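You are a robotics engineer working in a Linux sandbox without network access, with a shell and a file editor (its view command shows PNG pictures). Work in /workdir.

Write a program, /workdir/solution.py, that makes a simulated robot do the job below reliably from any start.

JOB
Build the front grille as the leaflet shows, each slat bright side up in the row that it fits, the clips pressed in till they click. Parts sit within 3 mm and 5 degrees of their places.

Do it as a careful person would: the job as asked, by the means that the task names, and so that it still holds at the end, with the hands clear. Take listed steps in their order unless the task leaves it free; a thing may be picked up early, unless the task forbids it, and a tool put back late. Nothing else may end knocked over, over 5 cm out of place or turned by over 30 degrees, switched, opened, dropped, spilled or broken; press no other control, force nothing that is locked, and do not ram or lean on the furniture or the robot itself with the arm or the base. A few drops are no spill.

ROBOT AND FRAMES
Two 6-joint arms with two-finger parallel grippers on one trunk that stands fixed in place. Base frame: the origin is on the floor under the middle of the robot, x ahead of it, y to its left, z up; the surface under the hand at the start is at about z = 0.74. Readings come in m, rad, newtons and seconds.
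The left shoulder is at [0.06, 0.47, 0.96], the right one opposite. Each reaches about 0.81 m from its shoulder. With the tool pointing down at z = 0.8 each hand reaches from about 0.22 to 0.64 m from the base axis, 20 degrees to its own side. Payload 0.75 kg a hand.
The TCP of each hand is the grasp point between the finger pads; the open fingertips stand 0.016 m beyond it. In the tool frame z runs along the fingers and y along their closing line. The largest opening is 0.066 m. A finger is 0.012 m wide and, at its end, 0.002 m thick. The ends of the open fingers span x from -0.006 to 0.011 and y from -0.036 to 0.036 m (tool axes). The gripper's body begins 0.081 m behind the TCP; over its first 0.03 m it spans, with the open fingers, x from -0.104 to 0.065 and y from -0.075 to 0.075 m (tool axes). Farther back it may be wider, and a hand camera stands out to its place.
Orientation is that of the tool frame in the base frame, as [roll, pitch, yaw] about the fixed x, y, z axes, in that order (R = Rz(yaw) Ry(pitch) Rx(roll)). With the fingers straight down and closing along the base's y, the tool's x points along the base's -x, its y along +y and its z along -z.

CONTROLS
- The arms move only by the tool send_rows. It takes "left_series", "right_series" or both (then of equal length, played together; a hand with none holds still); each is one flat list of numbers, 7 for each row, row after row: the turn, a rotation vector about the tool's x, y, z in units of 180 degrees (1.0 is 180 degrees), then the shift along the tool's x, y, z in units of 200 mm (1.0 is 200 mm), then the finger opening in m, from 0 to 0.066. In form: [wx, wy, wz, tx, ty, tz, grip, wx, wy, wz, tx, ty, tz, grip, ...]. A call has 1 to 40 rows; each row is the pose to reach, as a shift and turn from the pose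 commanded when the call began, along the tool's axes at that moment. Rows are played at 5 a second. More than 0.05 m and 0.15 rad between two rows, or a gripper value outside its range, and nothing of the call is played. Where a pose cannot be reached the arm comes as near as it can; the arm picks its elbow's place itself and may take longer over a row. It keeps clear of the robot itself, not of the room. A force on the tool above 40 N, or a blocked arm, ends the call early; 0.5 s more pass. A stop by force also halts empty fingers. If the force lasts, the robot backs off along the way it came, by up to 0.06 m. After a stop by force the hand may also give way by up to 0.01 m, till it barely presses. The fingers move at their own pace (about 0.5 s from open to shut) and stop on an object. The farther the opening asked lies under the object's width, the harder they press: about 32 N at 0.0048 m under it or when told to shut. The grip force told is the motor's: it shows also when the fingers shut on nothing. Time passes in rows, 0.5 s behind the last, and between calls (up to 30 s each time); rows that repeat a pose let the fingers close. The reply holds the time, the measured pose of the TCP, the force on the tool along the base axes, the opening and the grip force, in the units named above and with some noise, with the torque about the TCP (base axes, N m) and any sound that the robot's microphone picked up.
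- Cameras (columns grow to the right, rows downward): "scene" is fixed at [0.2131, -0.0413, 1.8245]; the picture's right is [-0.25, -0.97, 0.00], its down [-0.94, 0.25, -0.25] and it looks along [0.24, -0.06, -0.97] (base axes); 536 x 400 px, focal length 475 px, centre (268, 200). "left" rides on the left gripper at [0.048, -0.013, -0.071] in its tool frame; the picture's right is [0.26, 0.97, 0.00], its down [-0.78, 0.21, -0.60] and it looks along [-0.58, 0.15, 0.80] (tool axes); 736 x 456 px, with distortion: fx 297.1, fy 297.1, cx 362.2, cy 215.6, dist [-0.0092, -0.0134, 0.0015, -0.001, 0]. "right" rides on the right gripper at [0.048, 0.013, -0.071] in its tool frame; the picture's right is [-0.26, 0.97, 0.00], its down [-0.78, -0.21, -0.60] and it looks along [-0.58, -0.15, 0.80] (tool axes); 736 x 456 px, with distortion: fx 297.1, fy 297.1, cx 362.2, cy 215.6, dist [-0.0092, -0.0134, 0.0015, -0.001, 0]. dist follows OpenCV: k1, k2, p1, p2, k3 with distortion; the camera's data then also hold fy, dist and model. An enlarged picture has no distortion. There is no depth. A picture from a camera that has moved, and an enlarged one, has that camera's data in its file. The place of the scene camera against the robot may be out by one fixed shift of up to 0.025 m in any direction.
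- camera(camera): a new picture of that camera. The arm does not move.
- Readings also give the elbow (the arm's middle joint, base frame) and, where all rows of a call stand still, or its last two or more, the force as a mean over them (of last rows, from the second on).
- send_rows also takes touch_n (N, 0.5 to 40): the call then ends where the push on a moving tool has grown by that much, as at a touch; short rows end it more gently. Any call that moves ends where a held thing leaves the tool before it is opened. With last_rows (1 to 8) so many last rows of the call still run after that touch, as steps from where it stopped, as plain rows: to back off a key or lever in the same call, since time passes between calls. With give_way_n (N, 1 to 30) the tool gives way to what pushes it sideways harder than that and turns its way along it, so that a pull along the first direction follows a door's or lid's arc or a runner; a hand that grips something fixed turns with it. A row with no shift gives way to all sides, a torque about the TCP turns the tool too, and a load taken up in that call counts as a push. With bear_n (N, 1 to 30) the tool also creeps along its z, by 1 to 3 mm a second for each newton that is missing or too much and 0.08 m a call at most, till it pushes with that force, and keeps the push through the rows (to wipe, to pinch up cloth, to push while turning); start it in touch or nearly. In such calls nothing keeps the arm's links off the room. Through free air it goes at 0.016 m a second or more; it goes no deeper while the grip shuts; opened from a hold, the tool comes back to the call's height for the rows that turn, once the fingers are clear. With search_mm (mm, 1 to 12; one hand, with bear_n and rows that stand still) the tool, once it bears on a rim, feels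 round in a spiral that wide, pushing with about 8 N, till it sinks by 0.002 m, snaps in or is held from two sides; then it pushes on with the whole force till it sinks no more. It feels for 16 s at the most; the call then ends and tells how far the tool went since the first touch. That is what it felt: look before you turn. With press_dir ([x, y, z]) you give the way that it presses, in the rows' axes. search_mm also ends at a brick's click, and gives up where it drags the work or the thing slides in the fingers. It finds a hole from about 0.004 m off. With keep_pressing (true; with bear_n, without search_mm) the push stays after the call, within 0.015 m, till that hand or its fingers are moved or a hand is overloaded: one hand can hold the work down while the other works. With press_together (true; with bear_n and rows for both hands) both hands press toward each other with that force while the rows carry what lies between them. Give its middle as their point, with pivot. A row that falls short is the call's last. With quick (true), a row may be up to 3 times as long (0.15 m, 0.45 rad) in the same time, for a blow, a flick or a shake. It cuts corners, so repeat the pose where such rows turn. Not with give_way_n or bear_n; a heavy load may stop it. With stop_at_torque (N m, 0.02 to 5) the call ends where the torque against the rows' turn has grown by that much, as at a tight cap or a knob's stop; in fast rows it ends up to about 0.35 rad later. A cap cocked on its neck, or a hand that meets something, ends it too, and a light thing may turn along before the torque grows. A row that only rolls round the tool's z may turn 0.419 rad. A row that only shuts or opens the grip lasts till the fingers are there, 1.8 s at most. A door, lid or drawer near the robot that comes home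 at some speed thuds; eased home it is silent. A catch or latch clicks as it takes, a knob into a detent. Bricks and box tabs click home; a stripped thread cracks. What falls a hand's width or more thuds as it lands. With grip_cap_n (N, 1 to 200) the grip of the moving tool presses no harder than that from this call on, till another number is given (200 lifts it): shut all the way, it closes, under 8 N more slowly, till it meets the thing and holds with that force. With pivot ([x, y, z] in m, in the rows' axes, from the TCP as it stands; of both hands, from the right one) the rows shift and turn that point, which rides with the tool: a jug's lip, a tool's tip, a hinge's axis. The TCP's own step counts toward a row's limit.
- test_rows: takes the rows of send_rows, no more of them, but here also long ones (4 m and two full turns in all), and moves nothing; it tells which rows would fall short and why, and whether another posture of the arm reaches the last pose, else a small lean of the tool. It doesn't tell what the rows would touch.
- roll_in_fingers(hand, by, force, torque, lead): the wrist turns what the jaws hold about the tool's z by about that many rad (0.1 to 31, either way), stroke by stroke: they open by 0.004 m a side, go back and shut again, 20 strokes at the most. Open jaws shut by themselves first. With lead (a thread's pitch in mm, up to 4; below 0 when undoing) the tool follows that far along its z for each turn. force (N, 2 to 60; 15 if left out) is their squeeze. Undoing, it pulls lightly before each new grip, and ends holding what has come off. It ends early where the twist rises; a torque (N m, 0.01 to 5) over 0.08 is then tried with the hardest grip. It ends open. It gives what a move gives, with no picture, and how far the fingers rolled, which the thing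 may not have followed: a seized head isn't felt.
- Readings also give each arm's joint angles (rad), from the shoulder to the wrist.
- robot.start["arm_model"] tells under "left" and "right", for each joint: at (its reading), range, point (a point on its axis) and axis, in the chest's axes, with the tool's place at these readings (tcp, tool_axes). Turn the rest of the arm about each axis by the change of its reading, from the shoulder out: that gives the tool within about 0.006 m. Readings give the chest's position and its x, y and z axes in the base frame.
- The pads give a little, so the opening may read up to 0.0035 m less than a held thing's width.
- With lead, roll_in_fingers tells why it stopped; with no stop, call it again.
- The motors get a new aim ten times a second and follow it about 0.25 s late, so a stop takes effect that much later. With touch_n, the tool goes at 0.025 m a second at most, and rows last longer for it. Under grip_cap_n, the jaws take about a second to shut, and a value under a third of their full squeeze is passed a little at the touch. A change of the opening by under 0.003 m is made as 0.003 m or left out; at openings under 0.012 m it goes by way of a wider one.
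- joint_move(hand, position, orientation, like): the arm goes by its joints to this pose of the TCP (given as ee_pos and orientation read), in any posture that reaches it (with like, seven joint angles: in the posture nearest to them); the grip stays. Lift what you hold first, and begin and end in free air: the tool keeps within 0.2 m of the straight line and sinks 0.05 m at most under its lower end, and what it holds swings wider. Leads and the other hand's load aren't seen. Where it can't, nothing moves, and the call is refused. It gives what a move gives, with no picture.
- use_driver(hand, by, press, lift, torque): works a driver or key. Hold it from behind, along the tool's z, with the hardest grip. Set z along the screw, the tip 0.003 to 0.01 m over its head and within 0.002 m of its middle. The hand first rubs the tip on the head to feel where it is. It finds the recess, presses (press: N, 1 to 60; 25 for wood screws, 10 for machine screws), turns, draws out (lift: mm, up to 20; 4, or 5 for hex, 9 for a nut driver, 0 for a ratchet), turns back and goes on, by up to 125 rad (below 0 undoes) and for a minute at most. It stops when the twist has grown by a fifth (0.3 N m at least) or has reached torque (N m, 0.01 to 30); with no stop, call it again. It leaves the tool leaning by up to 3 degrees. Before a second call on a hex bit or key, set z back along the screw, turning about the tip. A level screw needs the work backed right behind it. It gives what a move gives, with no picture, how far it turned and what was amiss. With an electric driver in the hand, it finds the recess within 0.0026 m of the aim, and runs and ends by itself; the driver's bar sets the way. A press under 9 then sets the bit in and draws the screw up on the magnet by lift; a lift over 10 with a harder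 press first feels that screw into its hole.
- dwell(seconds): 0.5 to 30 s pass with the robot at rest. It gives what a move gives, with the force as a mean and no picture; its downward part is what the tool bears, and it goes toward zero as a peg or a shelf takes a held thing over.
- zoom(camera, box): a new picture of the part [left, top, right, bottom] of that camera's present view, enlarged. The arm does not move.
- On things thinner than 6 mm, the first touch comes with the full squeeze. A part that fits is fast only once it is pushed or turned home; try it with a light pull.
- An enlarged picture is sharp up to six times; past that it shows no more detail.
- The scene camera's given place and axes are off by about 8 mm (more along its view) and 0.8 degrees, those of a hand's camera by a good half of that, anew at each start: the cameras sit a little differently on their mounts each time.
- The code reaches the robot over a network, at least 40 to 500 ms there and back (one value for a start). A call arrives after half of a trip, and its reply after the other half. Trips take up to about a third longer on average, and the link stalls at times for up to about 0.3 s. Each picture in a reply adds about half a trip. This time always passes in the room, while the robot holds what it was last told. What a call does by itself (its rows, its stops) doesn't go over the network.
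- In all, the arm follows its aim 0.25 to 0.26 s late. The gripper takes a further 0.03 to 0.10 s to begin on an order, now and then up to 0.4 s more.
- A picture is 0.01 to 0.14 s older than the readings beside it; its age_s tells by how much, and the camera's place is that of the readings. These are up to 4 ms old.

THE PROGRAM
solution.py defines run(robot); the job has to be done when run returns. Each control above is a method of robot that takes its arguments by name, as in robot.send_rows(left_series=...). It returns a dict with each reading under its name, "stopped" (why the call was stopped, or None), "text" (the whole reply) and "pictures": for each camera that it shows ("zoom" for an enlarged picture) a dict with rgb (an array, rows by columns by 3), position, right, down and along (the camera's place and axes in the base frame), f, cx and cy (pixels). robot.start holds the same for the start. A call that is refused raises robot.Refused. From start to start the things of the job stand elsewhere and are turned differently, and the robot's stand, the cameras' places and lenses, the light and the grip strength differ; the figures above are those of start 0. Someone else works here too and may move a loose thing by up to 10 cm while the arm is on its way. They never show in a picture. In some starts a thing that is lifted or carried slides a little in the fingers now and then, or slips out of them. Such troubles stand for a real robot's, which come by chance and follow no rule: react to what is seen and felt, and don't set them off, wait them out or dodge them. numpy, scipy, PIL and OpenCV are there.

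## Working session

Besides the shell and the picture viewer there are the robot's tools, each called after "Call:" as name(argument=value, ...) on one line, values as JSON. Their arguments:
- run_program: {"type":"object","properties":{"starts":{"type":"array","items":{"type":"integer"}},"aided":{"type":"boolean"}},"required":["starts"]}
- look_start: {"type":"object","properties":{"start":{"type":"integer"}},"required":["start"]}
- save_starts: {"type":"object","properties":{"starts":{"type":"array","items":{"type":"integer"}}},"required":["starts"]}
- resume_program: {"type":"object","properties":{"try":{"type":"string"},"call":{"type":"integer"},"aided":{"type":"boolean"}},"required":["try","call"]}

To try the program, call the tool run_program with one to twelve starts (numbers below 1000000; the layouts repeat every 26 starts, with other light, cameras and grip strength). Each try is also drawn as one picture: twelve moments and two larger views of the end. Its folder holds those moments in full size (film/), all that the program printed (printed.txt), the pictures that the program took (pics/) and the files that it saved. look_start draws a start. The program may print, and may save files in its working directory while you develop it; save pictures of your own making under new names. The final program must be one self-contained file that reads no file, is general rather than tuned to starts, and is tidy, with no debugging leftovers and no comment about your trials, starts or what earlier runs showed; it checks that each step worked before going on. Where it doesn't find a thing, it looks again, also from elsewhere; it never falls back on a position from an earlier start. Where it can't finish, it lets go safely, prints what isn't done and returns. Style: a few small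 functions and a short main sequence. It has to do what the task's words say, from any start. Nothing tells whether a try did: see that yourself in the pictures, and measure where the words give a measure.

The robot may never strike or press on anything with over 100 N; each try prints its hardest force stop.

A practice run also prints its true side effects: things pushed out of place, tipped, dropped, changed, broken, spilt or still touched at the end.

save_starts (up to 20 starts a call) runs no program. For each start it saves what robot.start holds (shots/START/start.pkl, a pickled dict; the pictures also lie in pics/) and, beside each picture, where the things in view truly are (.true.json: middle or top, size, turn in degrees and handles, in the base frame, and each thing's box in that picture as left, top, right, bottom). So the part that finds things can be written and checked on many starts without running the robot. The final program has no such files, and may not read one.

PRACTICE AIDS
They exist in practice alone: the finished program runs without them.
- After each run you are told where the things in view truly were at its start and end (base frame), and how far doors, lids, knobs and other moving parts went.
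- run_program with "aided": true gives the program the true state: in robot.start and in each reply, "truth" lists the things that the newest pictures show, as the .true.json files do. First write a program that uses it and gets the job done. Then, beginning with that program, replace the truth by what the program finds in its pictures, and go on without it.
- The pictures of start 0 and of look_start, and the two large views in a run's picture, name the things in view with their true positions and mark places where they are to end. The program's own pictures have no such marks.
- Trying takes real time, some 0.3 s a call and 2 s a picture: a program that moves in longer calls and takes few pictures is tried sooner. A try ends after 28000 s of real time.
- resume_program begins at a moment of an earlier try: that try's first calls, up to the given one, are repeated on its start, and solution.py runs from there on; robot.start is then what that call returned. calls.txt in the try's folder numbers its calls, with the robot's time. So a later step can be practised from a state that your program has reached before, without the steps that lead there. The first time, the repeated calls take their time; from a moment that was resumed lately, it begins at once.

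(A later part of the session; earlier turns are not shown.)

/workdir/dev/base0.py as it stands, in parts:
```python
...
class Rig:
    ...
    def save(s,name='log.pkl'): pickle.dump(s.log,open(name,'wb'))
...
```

View /workdir/tmp/ends.png

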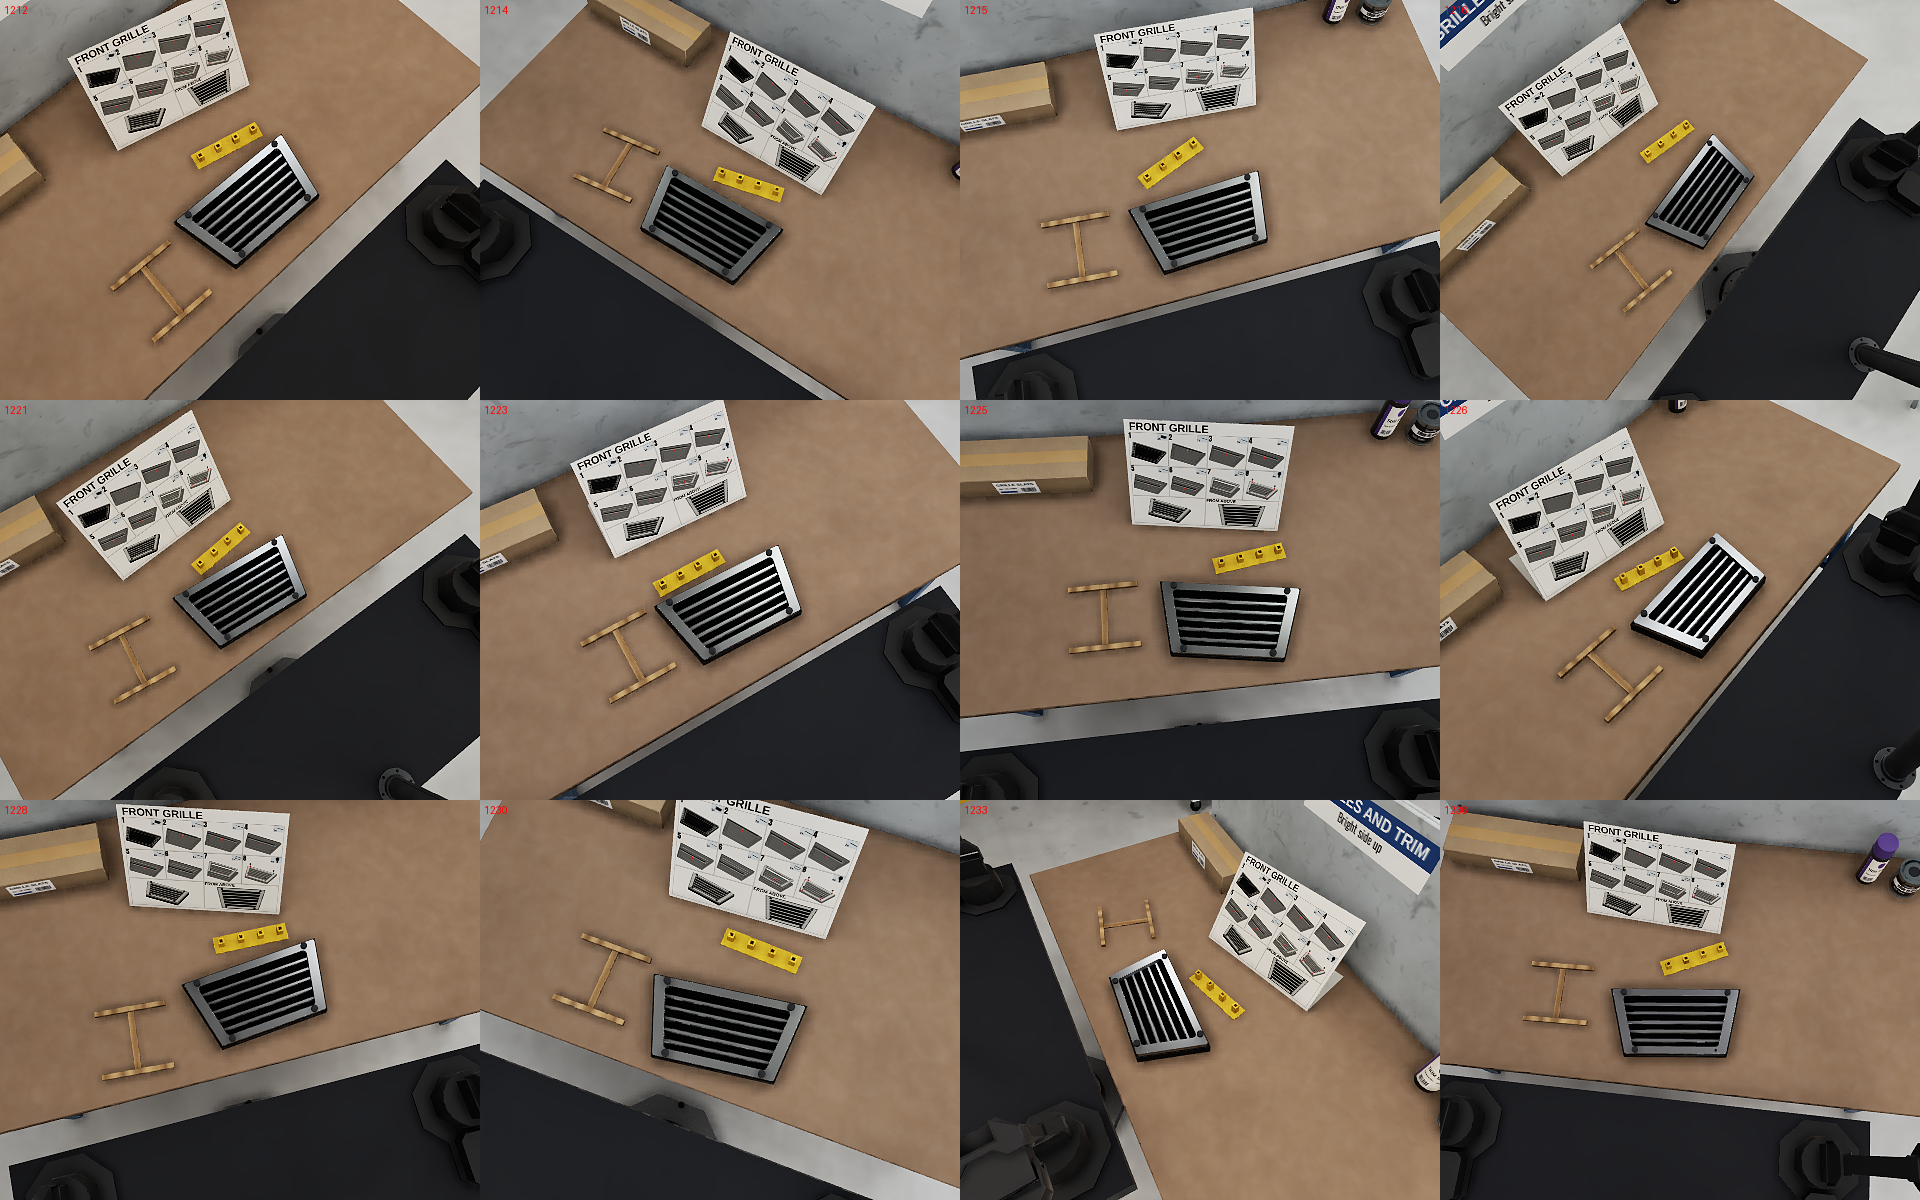

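View /workdir/runs/093_start1236/film.png

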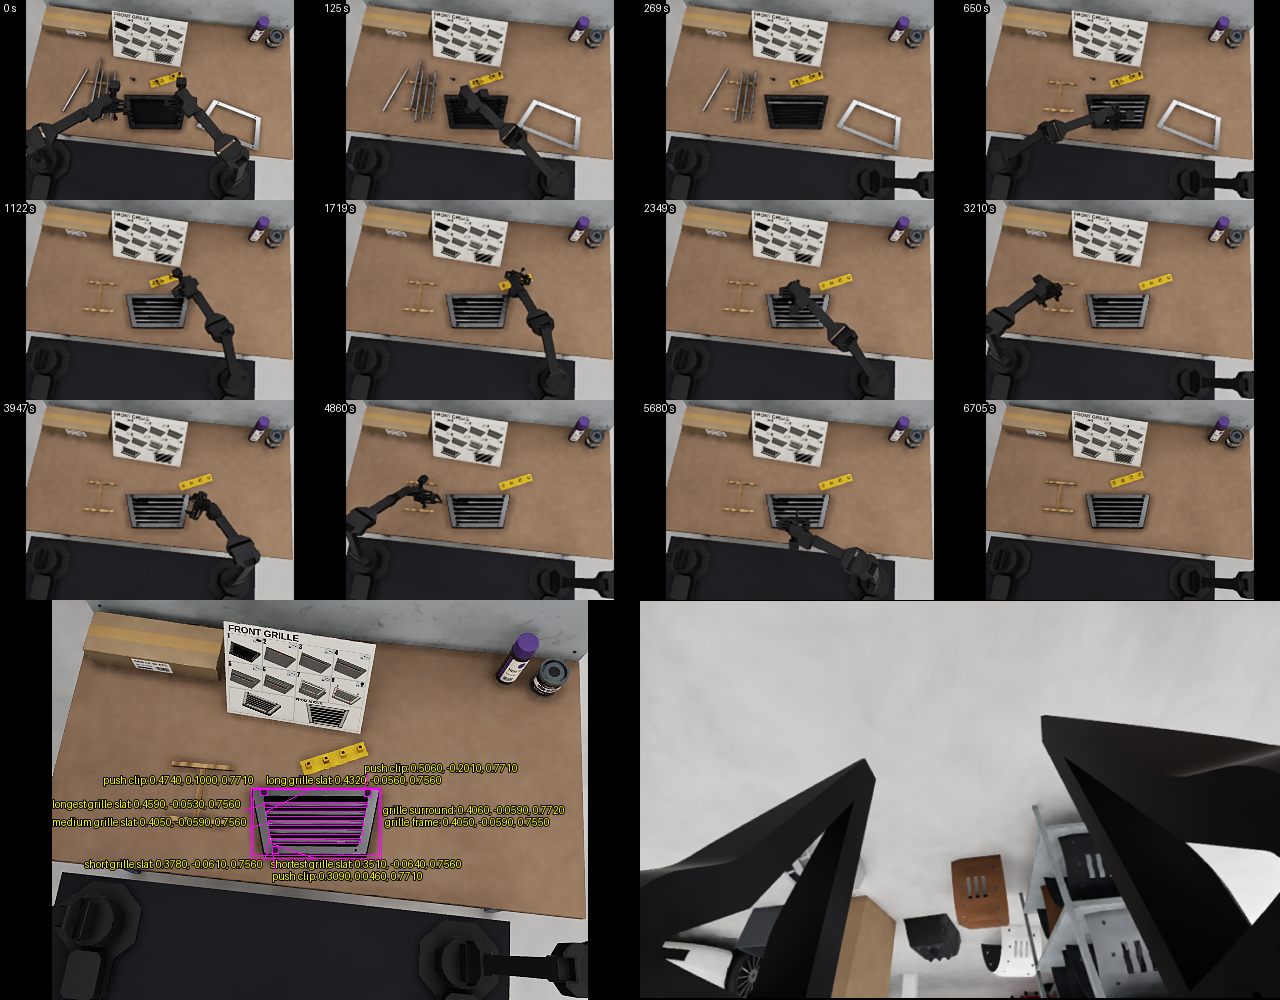

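```bash
cd /workdir && ls runs/093_start1233/pics | tail -30 | tr '\n' ' '; echo; tail -12 runs/093_start1233/calls.txt; echo; awk '$2>1600 && $2<2250' runs/093_start1236/calls.txt | grep -v send_rows | awk '{printf "%s:%s:%s ", $1,$2,$4}' | cut -c1-3000; echo; cat src/i_job.py
```

```text
878_zoom.json 878_zoom.png 879_zoom.json 879_zoom.png 880_zoom.json 880_zoom.png 883_left.json 883_left.png 887_left.json 887_left.png 890_left.json 890_left.png 894_right.json 894_right.png 897_right.json 897_right.png 900_right.json 900_right.png 903_right.json 903_right.png 913_right.json 913_right.png 916_zoom.json 916_zoom.png 945_right.json 945_right.png 948_right.json 948_right.png 951_right.json 951_right.png 
887 1850.7 s camera
888 1856.2 s send_rows
889 1857.8 s send_rows
890 1860.1 s send_rows
891 1862.4 s send_rows
892 1864.8 s send_rows
893 1867.1 s send_rows
894 1868.4 s send_rows
895 1869.9 s send_rows
896 1871.2 s send_rows
897 1874.3 s send_rows
898 1880.1 s send_rows

727:1606.1:camera 730:1609.4:camera 734:1626.4:camera 748:1663.8:camera 751:1666.9:camera 753:1675.4:zoom 754:1675.6:zoom 755:1675.8:zoom 756:1676.0:zoom 759:1687.4:camera 762:1690.7:camera 765:1695.0:camera 768:1711.6:camera 778:1731.0:camera 781:1739.8:zoom 798:1783.4:zoom 827:1836.3:camera 830:1839.4:camera 834:1857.0:camera 848:1895.8:camera 851:1899.0:camera 853:1907.5:zoom 854:1907.7:zoom 855:1907.8:zoom 856:1908.0:zoom 859:1919.2:camera 862:1922.5:camera 865:1926.8:camera 868:1931.5:camera 871:1934.8:camera 874:1939.1:camera 877:1943.7:camera 880:1947.0:camera 883:1951.6:camera 886:1955.9:camera 889:1959.7:camera 892:1964.8:camera 895:1971.5:camera 898:1974.6:camera 901:1977.8:camera 904:1980.8:camera 908:1993.6:camera 912:2008.8:camera 915:2012.1:camera 918:2015.3:camera 922:2032.7:camera 925:2036.0:camera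 929:2048.8:camera 932:2054.2:camera 936:2071.8:camera 939:2075.7:camera 942:2080.7:camera 946:2096.6:camera 951:2114.2:camera 954:2119.5:camera 957:2123.7:camera 960:2130.7:camera 963:2135.8:camera 966:2139.2:camera 969:2143.3:camera 973:2158.2:camera 977:2172.2:camera 980:2175.5:camera 983:2179.4:camera 986:2185.0:camera 989:2190.1:camera 992:2193.4:camera 995:2198.0:camera 998:2202.1:camera 1001:2205.4:camera 1004:2209.1:camera 1007:2212.8:camera 1010:2216.2:camera 1013:2219.9:camera 1016:2223.6:camera 1019:2226.9:camera 1022:2230.8:camera 1026:2245.1:camera 

# ---------------------------------------------------------------- the job

TRIES = 10
DECK = 0.024
TAPS = np.insert([[0, 0], [0, 0], *circle(0.0022, 5), *circle(0.004, 7)], 2, 0, axis=1)
GRILLE = Body([prism(FRAME_OUTLINE, 0, FRAME_HEIGHT), prism(SURROUND_OUTER, 0, 0.036)])
EASY, HARD, FAR, REACH = 8.5, 25, 0.69, 0.765
HEADS = [prism(circle(0.009) + hole, DECK, 0.051) for hole in HOLES]
ROWS = 0.054 - 0.027 * np.arange(5)
OPEN_GRILLE = Body([prism(FRAME_OUTLINE, 0, FLOOR)] + [prism(rail, 0, 0.036) for rail in RAILS]
                   + [box([-0.14, y - 0.005, 0], [0.14, y + 0.005, DECK - 0.002]) for y in ROWS])


def move_part(bench, part, T, things, targets, chance):
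    """Takes the part at T to whichever target is the easiest; returns that target's index."""
    def puts(arms, held=None):
        return [put for target in targets for put in holds(arms, part, target, fixed + things[:1], [0.009], held=held)]

    fixed = bench.obstacles()
    takes = [take._replace(cost=2.5 * take.cost + chance()) for take in takes_of(bench.arms, part, T, fixed + things)]
    if not takes:
        raise Trouble("the part lies where no hand can take it")
    ends = puts(bench.arms)
    take = (plan(bench, part, takes, ends) or sorted(takes, key=lambda take: take.cost))[0]
    arm = pick(bench, part, T, eased(part, T, take, fixed + things) if part.is_clip else take)
    taps = iter(TAPS)
    for _ in TAPS:
        if part.is_clip:
            inspect_clip(bench, arm)
        chain = plan(bench, part, [Hold(arm, arm.grasp, arm.tool(), None, 0)], ends + puts([arm], arm.grasp))
        if not chain:
            break
        if len(chain) > 2:
            arm = hand_over(bench, arm, chain[1])
            continue
        insert(bench, arm, pose(next(taps)) @ chain[1].tool)
        if not arm.load:
            return np.argmin([norm((target - chain[1].tool)[:3, 3]) for target in targets])
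    raise Trouble("the part does not get into its place")


def slat_guesses(bench, length):
    for view in bench.sightings():
        score, surround = spot_surround(bench.scene)
        view = view.without(surround, SURROUND_SOLIDS, 6) if score > 0.45 else view
        yield from (T for T, _ in sorted(spot_slats(view), key=lambda slat: abs(slat[1] - length)))


def look_at_bar(bench, guess, again=True):
    """Views centred on the bar at the guess, and the poses of that bar and of those beside it."""
    views = bench.look_across(guess, 0.25, SLAT_GAZES)
    if not views:
        return [], []
    bars = spot_slats(views[0].without(bench.frame, bench.grille, 1), guess[:2, 3] + [[-0.25], [0.25]])
    aside = [(abs(apply(inv(guess), T[:3, 3])[1]), T) for T, _ in bars]
    bar = next((T for distance, T in aside if distance < 0.015), guess)
    if again and norm((bar - guess)[:2, 3]) > 0.02:
        return look_at_bar(bench, bar, False)
    return views, [bar] + [T for distance, T in aside if distance < 0.06 and T is not bar]


def find_slat(bench, length):
    """The pose and length of the slat of this length, and the other slats near it."""
    for guess in slat_guesses(bench, length):
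        views, bars = look_at_bar(bench, guess)
        slats = [measure_slat(views, T) or (raised(T, -0.004), 0.3) for T in bars]
        for T, found in slats:
            if found == length:
                return T, length, [(slat_part(other).body, S) for S, other in slats if norm((S - T)[:3, 3]) > 0.008]
    raise Trouble("the slat is nowhere to be seen")


def slat_seat(bench, row):
    return bench.frame @ pose([0, ROWS[row], 0.016])


def fit_slat(bench, chance, row):
    """Sets the slat into its row; one of another length that lies there is taken out instead."""
    bench.survey()
    T, length, neighbours = bench.stray or find_slat(bench, SLAT_LENGTHS[row])
    floor = Body([prism(FRAME_OUTLINE, 0, 0.008)]), bench.frame
    seats = [slat_seat(bench, row)] if length == SLAT_LENGTHS[row] else []
    move_part(bench, slat_part(length), T, [floor] + neighbours, seats, chance)


def slat_sits(bench, row):
    """Whether the right slat lies in this row, bright side up and with both ends down."""
    views = bench.look_across(slat_seat(bench, row), 0.27, SLAT_GAZES)
    bench.measure_frame(views)
    seat, ends = slat_seat(bench, row), np.outer([-0.15, 0.15], X) + 0.007 * Z
    T, length = measure_slat(views, raised(seat, 0.012)) or (None, None)
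    LOG('SEATED', length and mm(step_to(np.eye(4), inv(seat) @ T)))
    bench.stray = length and (T, length, [])
    return length == SLAT_LENGTHS[row] and norm(apply(T, ends) - apply(seat, ends), axis=1).max() < 0.006


def measure_surround(bench, guess, on_frame):
    """The surround's pose near the guess; None if it is not there."""
    def off_surround(view):
        return -view.light if on_frame else view.warmth

    def fit(shift):
        spread = [0.01, 0.01, 0.004, 0.02, 0.02, 0.05]
        return fit_outline(pose(shift) @ guess, views, surround_edges, off_surround, spread, (14, 6, 3, 3))

    views = bench.look_across(guess, 0.27, WIDE_GAZES)
    for shifts in ([0 * Z], grid([-0.028] * 2, [0.03] * 2, 0, 0.014).reshape(-1, 3)) if views else ():
        T, share = max(map(fit, shifts), key=lambda option: option[1])
        LOG('surround', round(share, 2), mm(step_to(guess, T)))
        if share > 0.6:
            return T


def find_surround(bench):
    if bench.stray is not None:
        return bench.stray
    for view in bench.sightings():
        score, guess = spot_surround(view)
        T = measure_surround(bench, guess, False) if score > 0.3 else None
        if T is not None:
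            return T
    raise Trouble("the surround is nowhere to be seen")


def fit_surround(bench, chance):
    bench.survey()
    T = find_surround(bench)
    deck = Body([prism(FRAME_OUTLINE, 0, DECK)]), bench.frame
    move_part(bench, surround_part(), T, [deck], [raised(bench.frame, DECK)], chance)


def surround_sits(bench):
    """Whether the surround lies flat on the deck; if so, the frame's place is taken from it."""
    T, bench.stray = measure_surround(bench, raised(bench.frame, DECK), True), None
    if T is None:
        T = measure_surround(bench, raised(bench.frame_hint(bench.overview())[0], DECK), True)
    if T is None:
        return False
    heights = apply(T, prism(SURROUND_OUTER, 0, 0))[:, 2] - TABLE - DECK
    LOG('SEATED', mm(heights[:4]))
    if -0.007 < heights.min() and heights.max() < 0.0035:
        bench.frame = pose([*T[:2, 3], TABLE], yaw_of(T) * Z)
        bench.grille[1:] = [prism(SURROUND_OUTER, 0, 0.04), *HEADS]
        return True
    if heights.mean() > 0:
        bench.stray = T
    return False


def off_grille(bench, T):
    """How far the head of the clip at T is from the grille, seen from above."""
    return GRILLE.distance(apply(inv(bench.frame), [apply(T, 0.005 * Z) * [1, 1, 0] + TABLE * Z]))


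def around_clip(bench, T, clips):
    fallen = off_grille(bench, T) < 0.001
    return [(OPEN_GRILLE if fallen else GRILLE, bench.frame)] + [(clip_part().body, S) for S in clips if S is not T]


def on_stand(bench, T):
    return "stand" in bench.things and gap(clip_part().body, T, *bench.things["stand"]) < 0.006


def hardness(bench, T, clips, shift=0 * Z):
    """The cost of the easiest take of the clip at T, were the stand shifted with what is on it."""
    things = [(body, pose(shift * (name == "stand")) @ S) for name, (body, S) in bench.things.items()]
    things += around_clip(bench, T, clips)
    takes = takes_of(bench.arms, clip_part(), pose(shift * on_stand(bench, T)) @ T, things)
    return min((take.cost for take in takes), default=40)


def inward(arm, T):
    """The level way from T to the arm's shoulder."""
    return (apply(arm.base, arm.shoulder) - T[:3, 3]) * [1, 1, 0]


def farness(bench, T):
    return min(norm(inward(arm, T)) for arm in bench.arms)


def look_for_clips(bench, place, chance):
    """The loose clips around a place; if none is plain to see, one that the stand's posts hide in part."""
    views = bench.look_around(np.r_[place[:2], TABLE + 0.015], chance=chance)
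    if not views:
        return []
    bench.measure_stand(views)
    views = [view.without(bench.frame, bench.grille, 1) for view in views]
    clips = measure_clips(views, place)
    if not clips and "stand" in bench.things:
        views = [view.without(bench.things["stand"][1], STAND_SOLIDS[1:], 1, blackness(view) > 0.5) for view in views]
        LOG('behind posts')
        clips = measure_clips(views, place, 0.017)[:1]
    return [T for T in clips if off_grille(bench, T) > 0.004]


def clips_at(bench, places, visited, chance):
    """The clips around these places, each with its hardness, till an easy one turns up."""
    found = []
    for place in places:
        if farness(bench, pose(place)) > REACH or any(norm(place - other) < 0.025 for other in visited):
            continue
        visited.append(place)
        clips = look_for_clips(bench, place, chance)
        found += [(hardness(bench, T, clips), T) for T in clips if all(norm((T - S)[:3, 3]) > 0.008 for _, S in found)]
        LOG('hardness', [round(float(cost), 1) for cost, _ in found])
        if any(cost < EASY for cost, _ in found):
            break
    return found


def clips_on_grille(bench):
    """A clip that has fallen on the grille, if one is seen; it counts as an easy one."""
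    def masked(views, T=bench.frame, solids=HEADS):
        return [view.without(T, solids, 3) for view in views]

    wide = masked([bench.scene] + bench.look_across(bench.frame, 0.27, WIDE_GAZES))
    for _ in range(3):
        score, place = max((spot_fallen_clip(view, bench.frame) for view in wide), key=lambda spot: spot[0])
        LOG('blot', round(score, 2), mm(apply(inv(bench.frame), place)[:2]))
        near = pose(place, yaw_of(bench.frame) * Z)
        close = masked(bench.look_across(near, 0.19, GAP_GAZES)) if score > 0.5 else []
        T = measure_fallen_clip(close, place) if close else None
        if T is not None:
            return [(0, T)]
        wide = masked(wide, near, [box([-0.015] * 3, [0.015] * 3)])
    return []


def find_clips(bench, chance):
    """Some loose clips, the easiest first, and whether that one is easy."""
    visited = []
    for count, view in enumerate(bench.sightings()):
        spots = sorted(spot_clips(view), key=lambda spot: 6 * (spot[0][0] < 0.33) + 4 * spot[1] + chance())
        found = clips_at(bench, [place for place, _ in spots], visited, chance)
        if count == 0 and not found:
            posts = apply(bench.things["stand"][1], POSTS) if "stand" in bench.things else []
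            found = clips_at(bench, posts, [], chance) or clips_on_grille(bench)
        if found:
            found.sort(key=lambda clip: clip[0] + chance() / 3)
            return [T for _, T in found], found[0][0] < EASY
    raise Trouble("no clip is to be seen")


def stand_hold(bench, shift):
    """The best hold on a post by which the stand can be slid that far; None if there is none."""
    part, (body, T) = stand_part(), bench.things["stand"]
    things = [thing for thing in bench.obstacles() if thing[0] is not body] + [(GRILLE, bench.frame)]
    starts, ends = (holds(bench.arms, part, S, things, [0.012]) for S in (T, pose(shift) @ T))
    pairs = [(a.cost + b.cost, a) for a in starts for b in ends if a.arm is b.arm and a.grasp is b.grasp]
    return min(pairs, key=lambda pair: pair[0], default=(0, None))[1]


def helpful_shift(bench, clips):
    """The free shift of the stand that makes the clips on or behind it easiest to take; None if none helps."""
    stand, T = bench.things["stand"]
    things = [thing for thing in bench.obstacles() if thing[0] is not stand] + [(GRILLE, bench.frame)]
    things += [(clip_part().body, S) for S in clips if not on_stand(bench, S)]
    clips = [S for S in clips if on_stand(bench, S) or hardness(bench, S, []) > HARD]
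    options = [(sum(hardness(bench, S, []) for S in clips) - 2, None)]
    for shift in map(np.array, itertools.product((0, -0.03, -0.06), (-0.18, -0.1, 0.1, 0.18), [0])):
        way = [(stand, pose(share * shift) @ T) for share in (0.25, 0.5, 0.75, 1)]
        if clips and gaps(way, things).min() > 0.012:
            options.append((sum(hardness(bench, S, [], shift) for S in clips) + 10 * norm(shift), shift))
    options.sort(key=lambda option: option[0])
    LOG('shifts', *['%.1f %s' % (cost, shift if shift is None else mm(shift[:2])) for cost, shift in options[:4]], [round(float(o[0]) + 2, 1) for o in options if o[1] is None])
    return next(shift for _, shift in options if shift is None or stand_hold(bench, shift))


def slide_stand(bench, shift):
    take = stand_hold(bench, shift)
    if take is None:
        raise Trouble("the stand is out of reach")
    drag(bench, stand_part(), bench.things["stand"][1], take, pose(shift) @ take.tool, FIRM)


def return_stand(bench, _):
    slide_stand(bench, -stand_offset(bench))


def stand_is_home(bench):
    return norm(stand_offset(bench)) < 0.02


def stand_offset(bench):
    """How far the stand is from where it stood before it was drawn near."""
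    bench.survey()
    if "stand" not in bench.things:
        raise Trouble("the stand is not to be seen")
    bench.measure_stand(bench.look_around(bench.things["stand"][1][:3, 3] + 0.02 * Z, 2))
    return bench.things["stand"][1][:3, 3] - bench.stand_home


def nearer(take, T, things):
    """The hand's pose with the clip at T drawn toward the shoulder by a free way; None if there is none."""
    arm, way, hand = take.arm, unit(inward(take.arm, T)), hand_body(take.opening)
    needed = gaps([(hand, take.tool)], things).clip(0.002, 0.007) - 0.001
    for length, swerve in itertools.product((0.08, 0.05), (0, 20, -20, 40, -40)):
        step = length * np.r_[apply(turned(Z, swerve), way), 2.5 * np.cross(way, Z)]
        clips = [stepped(raised(T, 0.006), share * step) for share in (0.1, 0.3, 0.5, 0.75, 1)]
        tools = [S @ inv(T) @ take.tool for S in clips]
        bodies = [(clip_part().body, S) for S in clips] + [(hand, tool) for tool in tools]
        if all(arm.solve(tool, LEEWAY / 2) is not None for tool in tools) and (gaps(bodies, things) > needed).all():
            return tools[-1]


def draw_near(bench, T, things, chance):
    """Draws a clip at the end of the arms' reach nearer, lest it slip out of it; tells whether that was tried."""
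    if farness(bench, T) > FAR:
        takes = sorted(takes_of(bench.arms, clip_part(), T, things), key=lambda take: take.cost + chance() / 3)
        for take in takes[:3]:
            take = eased(clip_part(), T, take, things)
            end = nearer(take, T, things)
            LOG('near', take.arm.side, mm(norm(inward(take.arm, T))), mm(apply(take.grasp.pose, TIP)), round(take.cost, 1), take.opening, end if end is None else mm(step_to(take.tool, end)[:3]))
            if end is not None:
                drag(bench, clip_part(), T, take, end, GENTLE)
                return True
    return False


def clip_seat(bench, hole, height):
    return bench.frame @ pose([*hole, DECK + SURROUND_HEIGHT + height])


def fit_clip(bench, chance):
    """Sets a clip into one of the open holes, or first draws it or its stand near."""
    if not surround_sits(bench) and len(bench.holes) == len(HOLES):
        return fit_surround(bench, chance)
    bench.survey()
    clips, easy = find_clips(bench, chance)
    if not easy and "stand" in bench.things and bench.stand_home is None:
        shift = helpful_shift(bench, clips)
        if shift is not None:
            bench.stand_home = bench.things["stand"][1][:3, 3]
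            return slide_stand(bench, shift)
    things, seats = around_clip(bench, clips[0], clips), [clip_seat(bench, hole, 0.004) for hole in bench.holes]
    if not draw_near(bench, clips[0], things + bench.obstacles(), chance):
        index = move_part(bench, clip_part(), clips[0], things, seats, chance)
        bench.holes.insert(0, bench.holes.pop(index))


def has_clip(bench, hole):
    """Whether a clip's dark head covers the hole."""
    def light(view, points):
        return view.sample(view.light, view.project(apply(seat, np.insert(points, 2, 0, axis=1)))[None])

    seat, head, rail = clip_seat(bench, hole, 0.002), circle(0.0065), circle(0.004) - [0.028 * np.sign(hole[0]), 0]
    views = bench.look_across(seat, 0.2, [np.eye(4)])
    LOG('head', [round(float(np.percentile(light(view, head), 70) / np.median(light(view, rail))), 2) for view in views])
    return any(np.percentile(light(view, head), 70) < 0.7 * np.median(light(view, rail)) for view in views)


def clip_sits(bench):
    """Whether a clip stands in one of the open holes; if so, it is pressed till there is one more click."""
    for _ in range(4):
        surround_sits(bench)
        hole = next((hole for hole in bench.holes if has_clip(bench, hole)), None)
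        if hole is None:
            return False
        if bench.clicks() == bench.earlier_clicks:
            press(bench, clip_seat(bench, hole, 0.0022))
        if bench.clicks() > bench.earlier_clicks:
            break
    else:
        print("Not done: a clip stands in its hole but has not clicked")
    bench.holes.remove(hole)
    return True


# ---------------------------------------------------------------- the main sequence

def tried(bench, action, *arguments):
    """The action's result; None if it ran into trouble, was refused, or had too little in view for a fit."""
    try:
        return action(bench, *arguments)
    except Exception as trouble:
        LOG('TROUBLE', trouble, '' if isinstance(trouble, Trouble) else 'Error ' + __import__('traceback').format_exc())
        print("Setback:", trouble)


def free_hand(bench, arm):
    """Raises the hand if it is low, and lays down what it still holds."""
    arm.rest()
    if arm.tool()[2, 3] < TABLE + 0.06:
        arm.slide(raised(arm.tool(), 0.05), 0.008)
    if arm.load and arm.width > SHUT:
        set_down(bench, arm)
    arm.load = None


def attempt(bench, work, check):
    """Repeats a step, with more and more chance in its plan, till it is seen to be done."""
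    rng = np.random.default_rng(0)
    bench.earlier, bench.stray, bench.earlier_clicks = None, None, bench.clicks()
    for count in range(TRIES):
        LOG('=====', NAME(bench, work), count)
        if not any(arm.load for arm in bench.arms):
            tried(bench, work, partial(rng.uniform, 0, 3 * count))
        for arm in bench.arms:
            tried(bench, free_hand, arm)
        if not any(arm.load for arm in bench.arms) and tried(bench, check):
            return True
    return False


def steps():
    """Each step's name, its work and its check, in the leaflet's order."""
    slats = [(f"slat {row + 1}", partial(fit_slat, row=row), partial(slat_sits, row=row)) for row in range(5)]
    clips = [(f"clip {count + 1}", fit_clip, clip_sits) for count in range(4)]
    return [*slats, ("the surround", fit_surround, surround_sits), *clips]


def run(robot):
    left = steps()
    for trust_scene in (True, False, True):
        bench = Bench(robot)
        if tried(bench, Bench.set_up, trust_scene):
            while left and attempt(bench, *left[0][1:]):
                left.pop(0)
            break
    for name, _, _ in left:
        print("Not done:", name)
    if bench.stand_home is not None and not attempt(bench, return_stand, stand_is_home):
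        print("Not done: putting the clip stand back")
    tried(bench, Bench.park, *bench.arms)
```

View /workdir/runs/093_start1233/film.png

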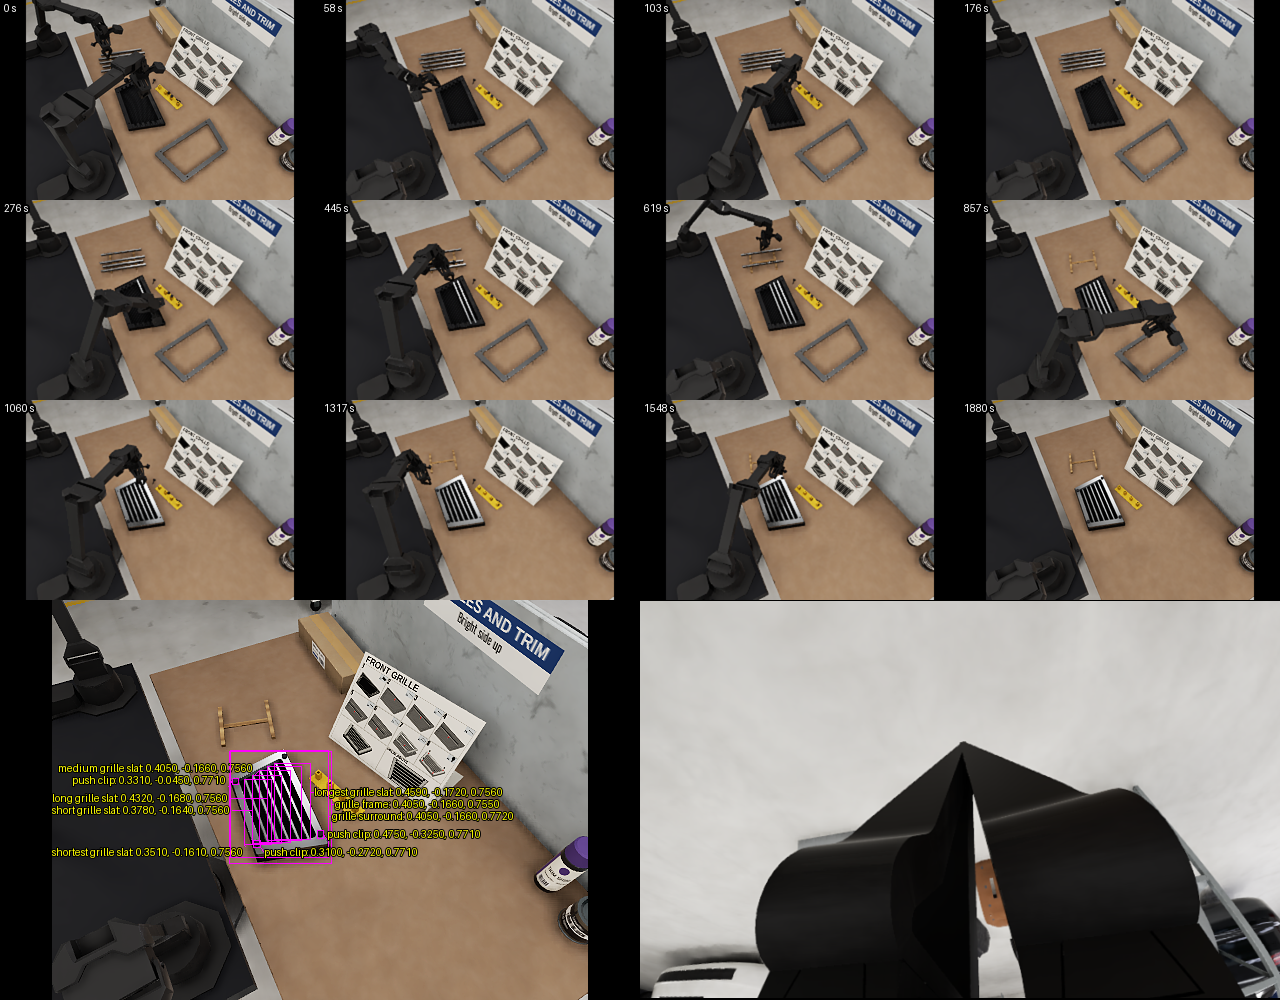

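```bash
cd /workdir && sed -n 755,835p runs/093_start1236/calls.txt | awk '{printf "%s:%s:%s ", $1,$2,$4}'; echo; sed -n 600,755p runs/093_start1236/calls.txt | grep -v send_rows | awk '{printf "%s:%s:%s ", $1,$2,$4}'; echo; ls runs/093_start1236/pics | grep png | sort -n | awk -F_ '$1>640 && $1<905' | tr '\n' ' '; python3 - <<'E'
from PIL import Image
fs=['runs/093_start1233/pics/%s.png'%n for n in ('945_right','948_right','951_right')]
ims=[Image.open(f).convert('RGB') for f in fs]
import glob
e=Image.open(sorted(glob.glob('runs/093_start1233/film/*'))[-1]).convert('RGB'); print(e.size)
w,h=e.size
e=e.crop((int(w*.28),int(h*.33),int(w*.62),int(h*.69))).resize((736,456),Image.LANCZOS)
o=Image.new('RGB',(1472,912))
for i,im in enumerate(ims+[e]): o.paste(im,(736*(i%2),456*(i//2)))
o.save('tmp/a.png')
E
cat src/h_hands.py
```

```text
755:1675.8:zoom 756:1676.0:zoom 757:1686.2:send_rows 758:1687.2:send_rows 759:1687.4:camera 760:1689.5:send_rows 761:1690.6:send_rows 762:1690.7:camera 763:1693.9:send_rows 764:1694.9:send_rows 765:1695.0:camera 766:1710.4:send_rows 767:1711.5:send_rows 768:1711.6:camera 769:1713.3:send_rows 770:1716.4:send_rows 771:1718.6:send_rows 772:1720.8:send_rows 773:1723.1:send_rows 774:1725.1:send_rows 775:1727.2:send_rows 776:1728.2:send_rows 777:1730.9:send_rows 778:1731.0:camera 779:1738.6:send_rows 780:1739.6:send_rows 781:1739.8:zoom 782:1743.1:send_rows 783:1744.2:send_rows 784:1745.4:send_rows 785:1753.1:send_rows 786:1755.1:send_rows 787:1757.4:send_rows 788:1759.6:send_rows 789:1761.8:send_rows 790:1763.7:send_rows 791:1765.5:send_rows 792:1767.1:send_rows 793:1768.3:send_rows 794:1770.6:send_rows 795:1778.2:send_rows 796:1782.3:send_rows 797:1783.3:send_rows 798:1783.4:zoom 799:1787.9:send_rows 800:1790.2:send_rows 801:1792.4:send_rows 802:1794.7:send_rows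 803:1795.9:send_rows 804:1797.0:send_rows 805:1798.0:send_rows 806:1799.0:send_rows 807:1800.1:send_rows 808:1801.1:send_rows 809:1802.2:send_rows 810:1803.2:send_rows 811:1804.2:send_rows 812:1805.3:send_rows 813:1806.3:send_rows 814:1807.4:send_rows 815:1808.4:send_rows 816:1809.5:send_rows 817:1810.5:send_rows 818:1811.5:send_rows 819:1812.5:send_rows 820:1814.6:send_rows 821:1817.3:send_rows 822:1818.3:send_rows 823:1819.5:send_rows 824:1826.9:send_rows 825:1835.1:send_rows 826:1836.1:send_rows 827:1836.3:camera 828:1838.2:send_rows 829:1839.2:send_rows 830:1839.4:camera 831:1847.8:send_rows 832:1855.8:send_rows 833:1856.9:send_rows 834:1857.0:camera 835:1862.3:send_rows 
601:1247.5:camera 606:1267.2:camera 609:1271.1:camera 612:1307.4:camera 629:1346.8:camera 632:1349.9:camera 636:1367.6:camera 640:1383.4:camera 644:1398.5:camera 648:1415.1:camera 651:1418.2:camera 653:1426.7:zoom 654:1426.9:zoom 655:1427.2:zoom 656:1427.4:zoom 659:1438.5:camera 662:1442.1:camera 665:1446.0:camera 668:1472.8:camera 678:1495.9:camera 681:1503.2:zoom 698:1549.7:zoom 727:1606.1:camera 730:1609.4:camera 734:1626.4:camera 748:1663.8:camera 751:1666.9:camera 753:1675.4:zoom 754:1675.6:zoom 755:1675.8:zoom 
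641_zoom.png 642_zoom.png 643_zoom.png 646_right.png 649_right.png 652_right.png 657_left.png 662_right.png 665_right.png 668_right.png 686_right.png 689_right.png 693_left.png 697_right.png 702_left.png 706_right.png 709_right.png 711_zoom.png 712_zoom.png 713_zoom.png 714_zoom.png 717_right.png 720_right.png 723_right.png 727_right.png 737_right.png 740_zoom.png 758_zoom.png 787_right.png 790_right.png 794_left.png 809_right.png 812_right.png 814_zoom.png 815_zoom.png 816_zoom.png 817_zoom.png 820_right.png 823_right.png 826_right.png 829_right.png 840_right.png 843_zoom.png 860_zoom.png 890_right.png 893_right.png 897_left.png (640, 400)
# ---------------------------------------------------------------- handling parts

GENTLE, FIRM = 5, 200


def close_on(arm, part, tool, grasp, slack=0.004):
    """Shuts the fingers for a grasp meant for the pose tool; the pads centre the part, the rest stays."""
    for force in (GENTLE, FIRM) if part.is_clip else (FIRM,):
        arm.set_grip(0, grip_cap_n=force)
        LOG('grip', force, mm(arm.width), arm.reply[arm.side + '_finger_force'], arm.reply['t'])
    held = inv(grasp.pose)
    shift = step_to(held, inv(arm.tool()) @ tool @ held)
    LOG('closed', arm.side, mm(arm.width), mm(grasp.width), mm(shift))
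    if arm.width < SHUT or abs(arm.width - grasp.width) > slack:
        arm.set_grip(max(arm.width, grasp.width) + 0.008)
        return False
    arm.load, arm.grasp = part, grasp._replace(pose=inv(stepped(held, shift * [1, 0, 1, 0, 1, 0])))
    return True


def let_go(arm):
    arm.load = None
    arm.set_grip(max(arm.width, arm.grasp.width) + 0.009)


def check_grip(arm):
    if arm.width < SHUT:
        arm.load = None
        raise Trouble("the part slipped out of the fingers")


def lifts_stand(bench, arm):
    """Whether the hand's camera sees the clip stand elsewhere than in its place on the table."""
    if "stand" not in bench.things:
        return False
    view = arm.look().without(bench.things["stand"][1], STAND_SOLIDS, 10)
    yellow = cv2.erode(np.uint8((yellowness(view) > 0.55) & (view.light > 30)), np.ones((3, 3)))
    LOG('stand', round(100 * yellow.mean(), 2))
    return yellow.mean() > 0.004


def come_down(bench, part, T, take):
    """Looks that the part is still at T and brings the open fingers round it; tells whether they got there."""
    arm, tool = take.arm, take.tool
    q = arm.solve(raised(tool, 0.04) @ pose(-0.05 * Z), LEEWAY / 2)
    view = bench.look_from(arm, arm.solve(raised(tool, LIFT), LEEWAY) if q is None else q)
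    if part.shown and not shows(view, T, part.shown):
        raise Trouble("the part is no longer where it was seen")
    arm.set_grip(take.opening)
    along_pads = unit(tool[2, 1] * tool[:3, 1] - Z)
    miss = arm.close_in(lambda: tool, 0.028 * along_pads)
    if part.is_clip and T[2, 2] > 0.9:  # any lower, and the fingers would pinch its post too
        arm.relax()
    return miss < 0.007


def pick(bench, part, T, take):
    arm, tool = take.arm, take.tool
    held = come_down(bench, part, T, take) and close_on(arm, part, tool, take.grasp, 0.03 if part.is_clip else 0.004)
    arm.slide(raised(tool, LIFT), 0.008)
    if not held:
        raise Trouble("the fingers did not get hold of the part")
    check_grip(arm)
    if part.is_clip and lifts_stand(bench, arm):
        arm.slide(tool, 0.005)
        let_go(arm)
        arm.slide(raised(tool, LIFT), 0.008)
        raise Trouble("the stand came up with the clip")
    return arm


def drag(bench, part, T, take, end, force):
    """Pinches the part, draws it over the table till the hand is at end, and lets go."""
    arm = take.arm
    if come_down(bench, part, T, take):
        arm.set_grip(0, grip_cap_n=force)
        LOG('pinched', mm(arm.width))
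        try:
            if arm.width > SHUT:
                arm.slide(raised(take.tool, (end - take.tool)[2, 3]), 0.003)
                arm.slide(end, 0.004)
                LOG('dragged', mm(arm.width), mm(step_to(arm.tool(), end)[:3]))
        finally:
            arm.set_grip(max(arm.width + 0.009, take.opening))
    arm.slide(raised(arm.tool(), LIFT), 0.008)


def inspect_clip(bench, arm):
    """Makes known how the clip lies in the fingers."""
    if not -0.002 < arm.width - arm.grasp.width < 0:
        raise Trouble("the clip is askew in the fingers")
    for view in itertools.islice(bench.side_views(arm), 3):
        check_grip(arm)
        held = measure_held(view, arm.tool(), inv(arm.grasp.pose))
        if held is not None:
            arm.grasp = arm.grasp._replace(pose=inv(held))
            return
    raise Trouble("the clip is not to be seen in the fingers")


def hand_over(bench, giver, hold):
    def target():
        giver.take(taker.reply)
        return giver.tool() @ inv(giving) @ taking

    part, taker, (giving, taking) = giver.load, hold.arm, hold.tool
    bench.park(taker)
    bench.travel(giver, giver.solve(giving))
    giver.rest()
    check_grip(giver)
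    taker.set_grip(hold.grasp.width + 0.012)
    bench.travel(taker, taker.solve(target() @ pose(-0.06 * Z), LEEWAY))
    held = taker.close_in(target, 0.022 * taking[:3, 2]) < 0.004 and close_on(taker, part, target(), hold.grasp)
    leaver = giver if held else taker
    if held:
        let_go(giver)
    leaver.slide(leaver.tool(leaver.goal) @ pose(-0.05 * Z), 0.008)
    bench.park(leaver)
    if not held:
        raise Trouble("the other hand did not get hold of the part")
    return taker


def lower(arm, tool):
    """Lowers the held part, swaying it past the edges, till it is blocked; returns what is missing."""
    part = arm.load
    trace = []
    corners = itertools.cycle(rectangle(*part.sway) @ (tool @ inv(arm.grasp.pose))[:3, :2].T)
    missing = step_to(tool, arm.tool())[:3]
    for height in np.arange(part.entry + 0.001, -0.006, -0.002):
        lag = missing[2] - height
        sway = (missing[2] > part.entry / 4) * (lag > 0.0045 if part.is_clip else np.clip(lag / 0.006, 1, 1.5))
        aim = pose(sway * next(corners) + height * Z) @ tool
        if arm.solve(aim, LEEWAY) is not None:
            arm.slide(aim, 0.003)
        check_grip(arm)
        missing = step_to(tool, arm.tool())[:3]
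        trace.append('%.1f,%.1f,%.1f' % tuple(mm(missing @ OUT['frame'][:3, :3] - part.is_clip * height * Z)))
        if missing[2] - height > (0.012 if not part.is_clip else 0.009 if missing[2] > part.entry / 4 else 0.004):
            break
    LOG('low', mm(missing[2]), *trace)
    return missing


def insert(bench, arm, tool):
    """Lowers the held part into its place and lets go, unless it is a clip that misses its hole."""
    bench.travel(arm, arm.solve(raised(tool, LIFT), LEEWAY))
    check_grip(arm)
    arm.settle(raised(tool, arm.load.entry + 0.006), tool)
    missing = lower(arm, tool)
    if not arm.load.is_clip or missing[2] < 0.011 and norm(missing[:2]) < 0.006:
        arm.slide(raised(tool, max(0, missing[2] - 0.003)))
        let_go(arm)
    arm.slide(raised(tool, LIFT), 0.008)


def set_down(bench, arm):
    """Lays what the hand holds, as flat as it can, on the barest spot of the table that it reaches."""
    def lowered(tool):
        return raised(tool, TABLE + 0.001 - min(apply(T, body.points)[:, 2].min() for body, T in carried(arm, tool)))

    def cost(tool):
        under = bench.scene.sample(taken, bench.scene.project(apply(tool @ held, arm.load.body.points))[None])
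        return 20 * np.nan_to_num(under, nan=1).mean() + norm(tool[:2, 3] - [0.46, 0.6 * arm.shoulder[1]])

    things, held = bench.obstacles() + [(Body(bench.grille), bench.frame)], inv(arm.grasp.pose)
    taken = sum(cv2.dilate(greyness(bench.scene), np.ones((size, size))) > 0.5 for size in (9, 25)).astype(np.float32)
    spots = grid([0.36, -0.64], [0.62, 0.66], 0, 0.04).reshape(-1, 3)
    flat = min((lowered(DOWN @ turned(Y, lean)) for lean in range(-39, 40, 3)),
               key=lambda tool: apply(tool @ held, arm.load.body.middle)[2] + 0.01 * tool[2, 2])
    for tool in sorted((pose(spot) @ turned(Z, yaw) @ flat for spot in spots for yaw in range(0, 360, 15)), key=cost):
        above = arm.solve(raised(tool, LIFT))
        if above is not None and arm.solve(tool) is not None and gaps(carried(arm, tool), things).min() > 0.03:
            bench.travel(arm, above)
            arm.slide(tool, 0.008)
            let_go(arm)
            arm.slide(raised(tool, LIFT), 0.008)
            return
    raise Trouble("there is no spot to lay the part on")


def press(bench, T):
    """Presses the head of the clip at T with shut fingertips till it clicks or bears the greatest force."""
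    hold = min(holds(bench.arms, shut_fingertips(), T, [], [0]), key=lambda hold: hold.cost, default=None)
    if hold is None:
        raise Trouble("the clip is out of reach")
    arm, tool, clicks, steer = hold.arm, hold.tool, bench.clicks(), 0 * Z
    bench.park(bench.other(arm))
    bench.travel(arm, arm.solve(raised(tool, LIFT)))
    arm.set_grip(0)
    arm.settle(raised(tool, 0.022), tool)
    for depth in np.arange(0.002, 0.06, 0.004):
        aim = pose(steer - depth * Z) @ tool
        if arm.solve(aim, LEEWAY) is None:
            break
        arm.slide(aim, 0.004)
        drift, force = apply(arm.tool(), TIP) - apply(tool, TIP), arm.reply[arm.side + "_wrist_force"]
        if bench.clicks() > clicks or arm.lost or norm(force) > 37 or norm(drift) > 0.0085:
            break
        steer = steer - 1.5 * (drift - drift.clip(-0.001, 0.001)) * [1, 1, 0]
    LOG('press', mm(depth), mm(drift), force, mm(steer[:2]), tool[:3, 2].round(1), bench.clicks() - clicks)
    arm.slide(raised(tool, LIFT), 0.008)
```

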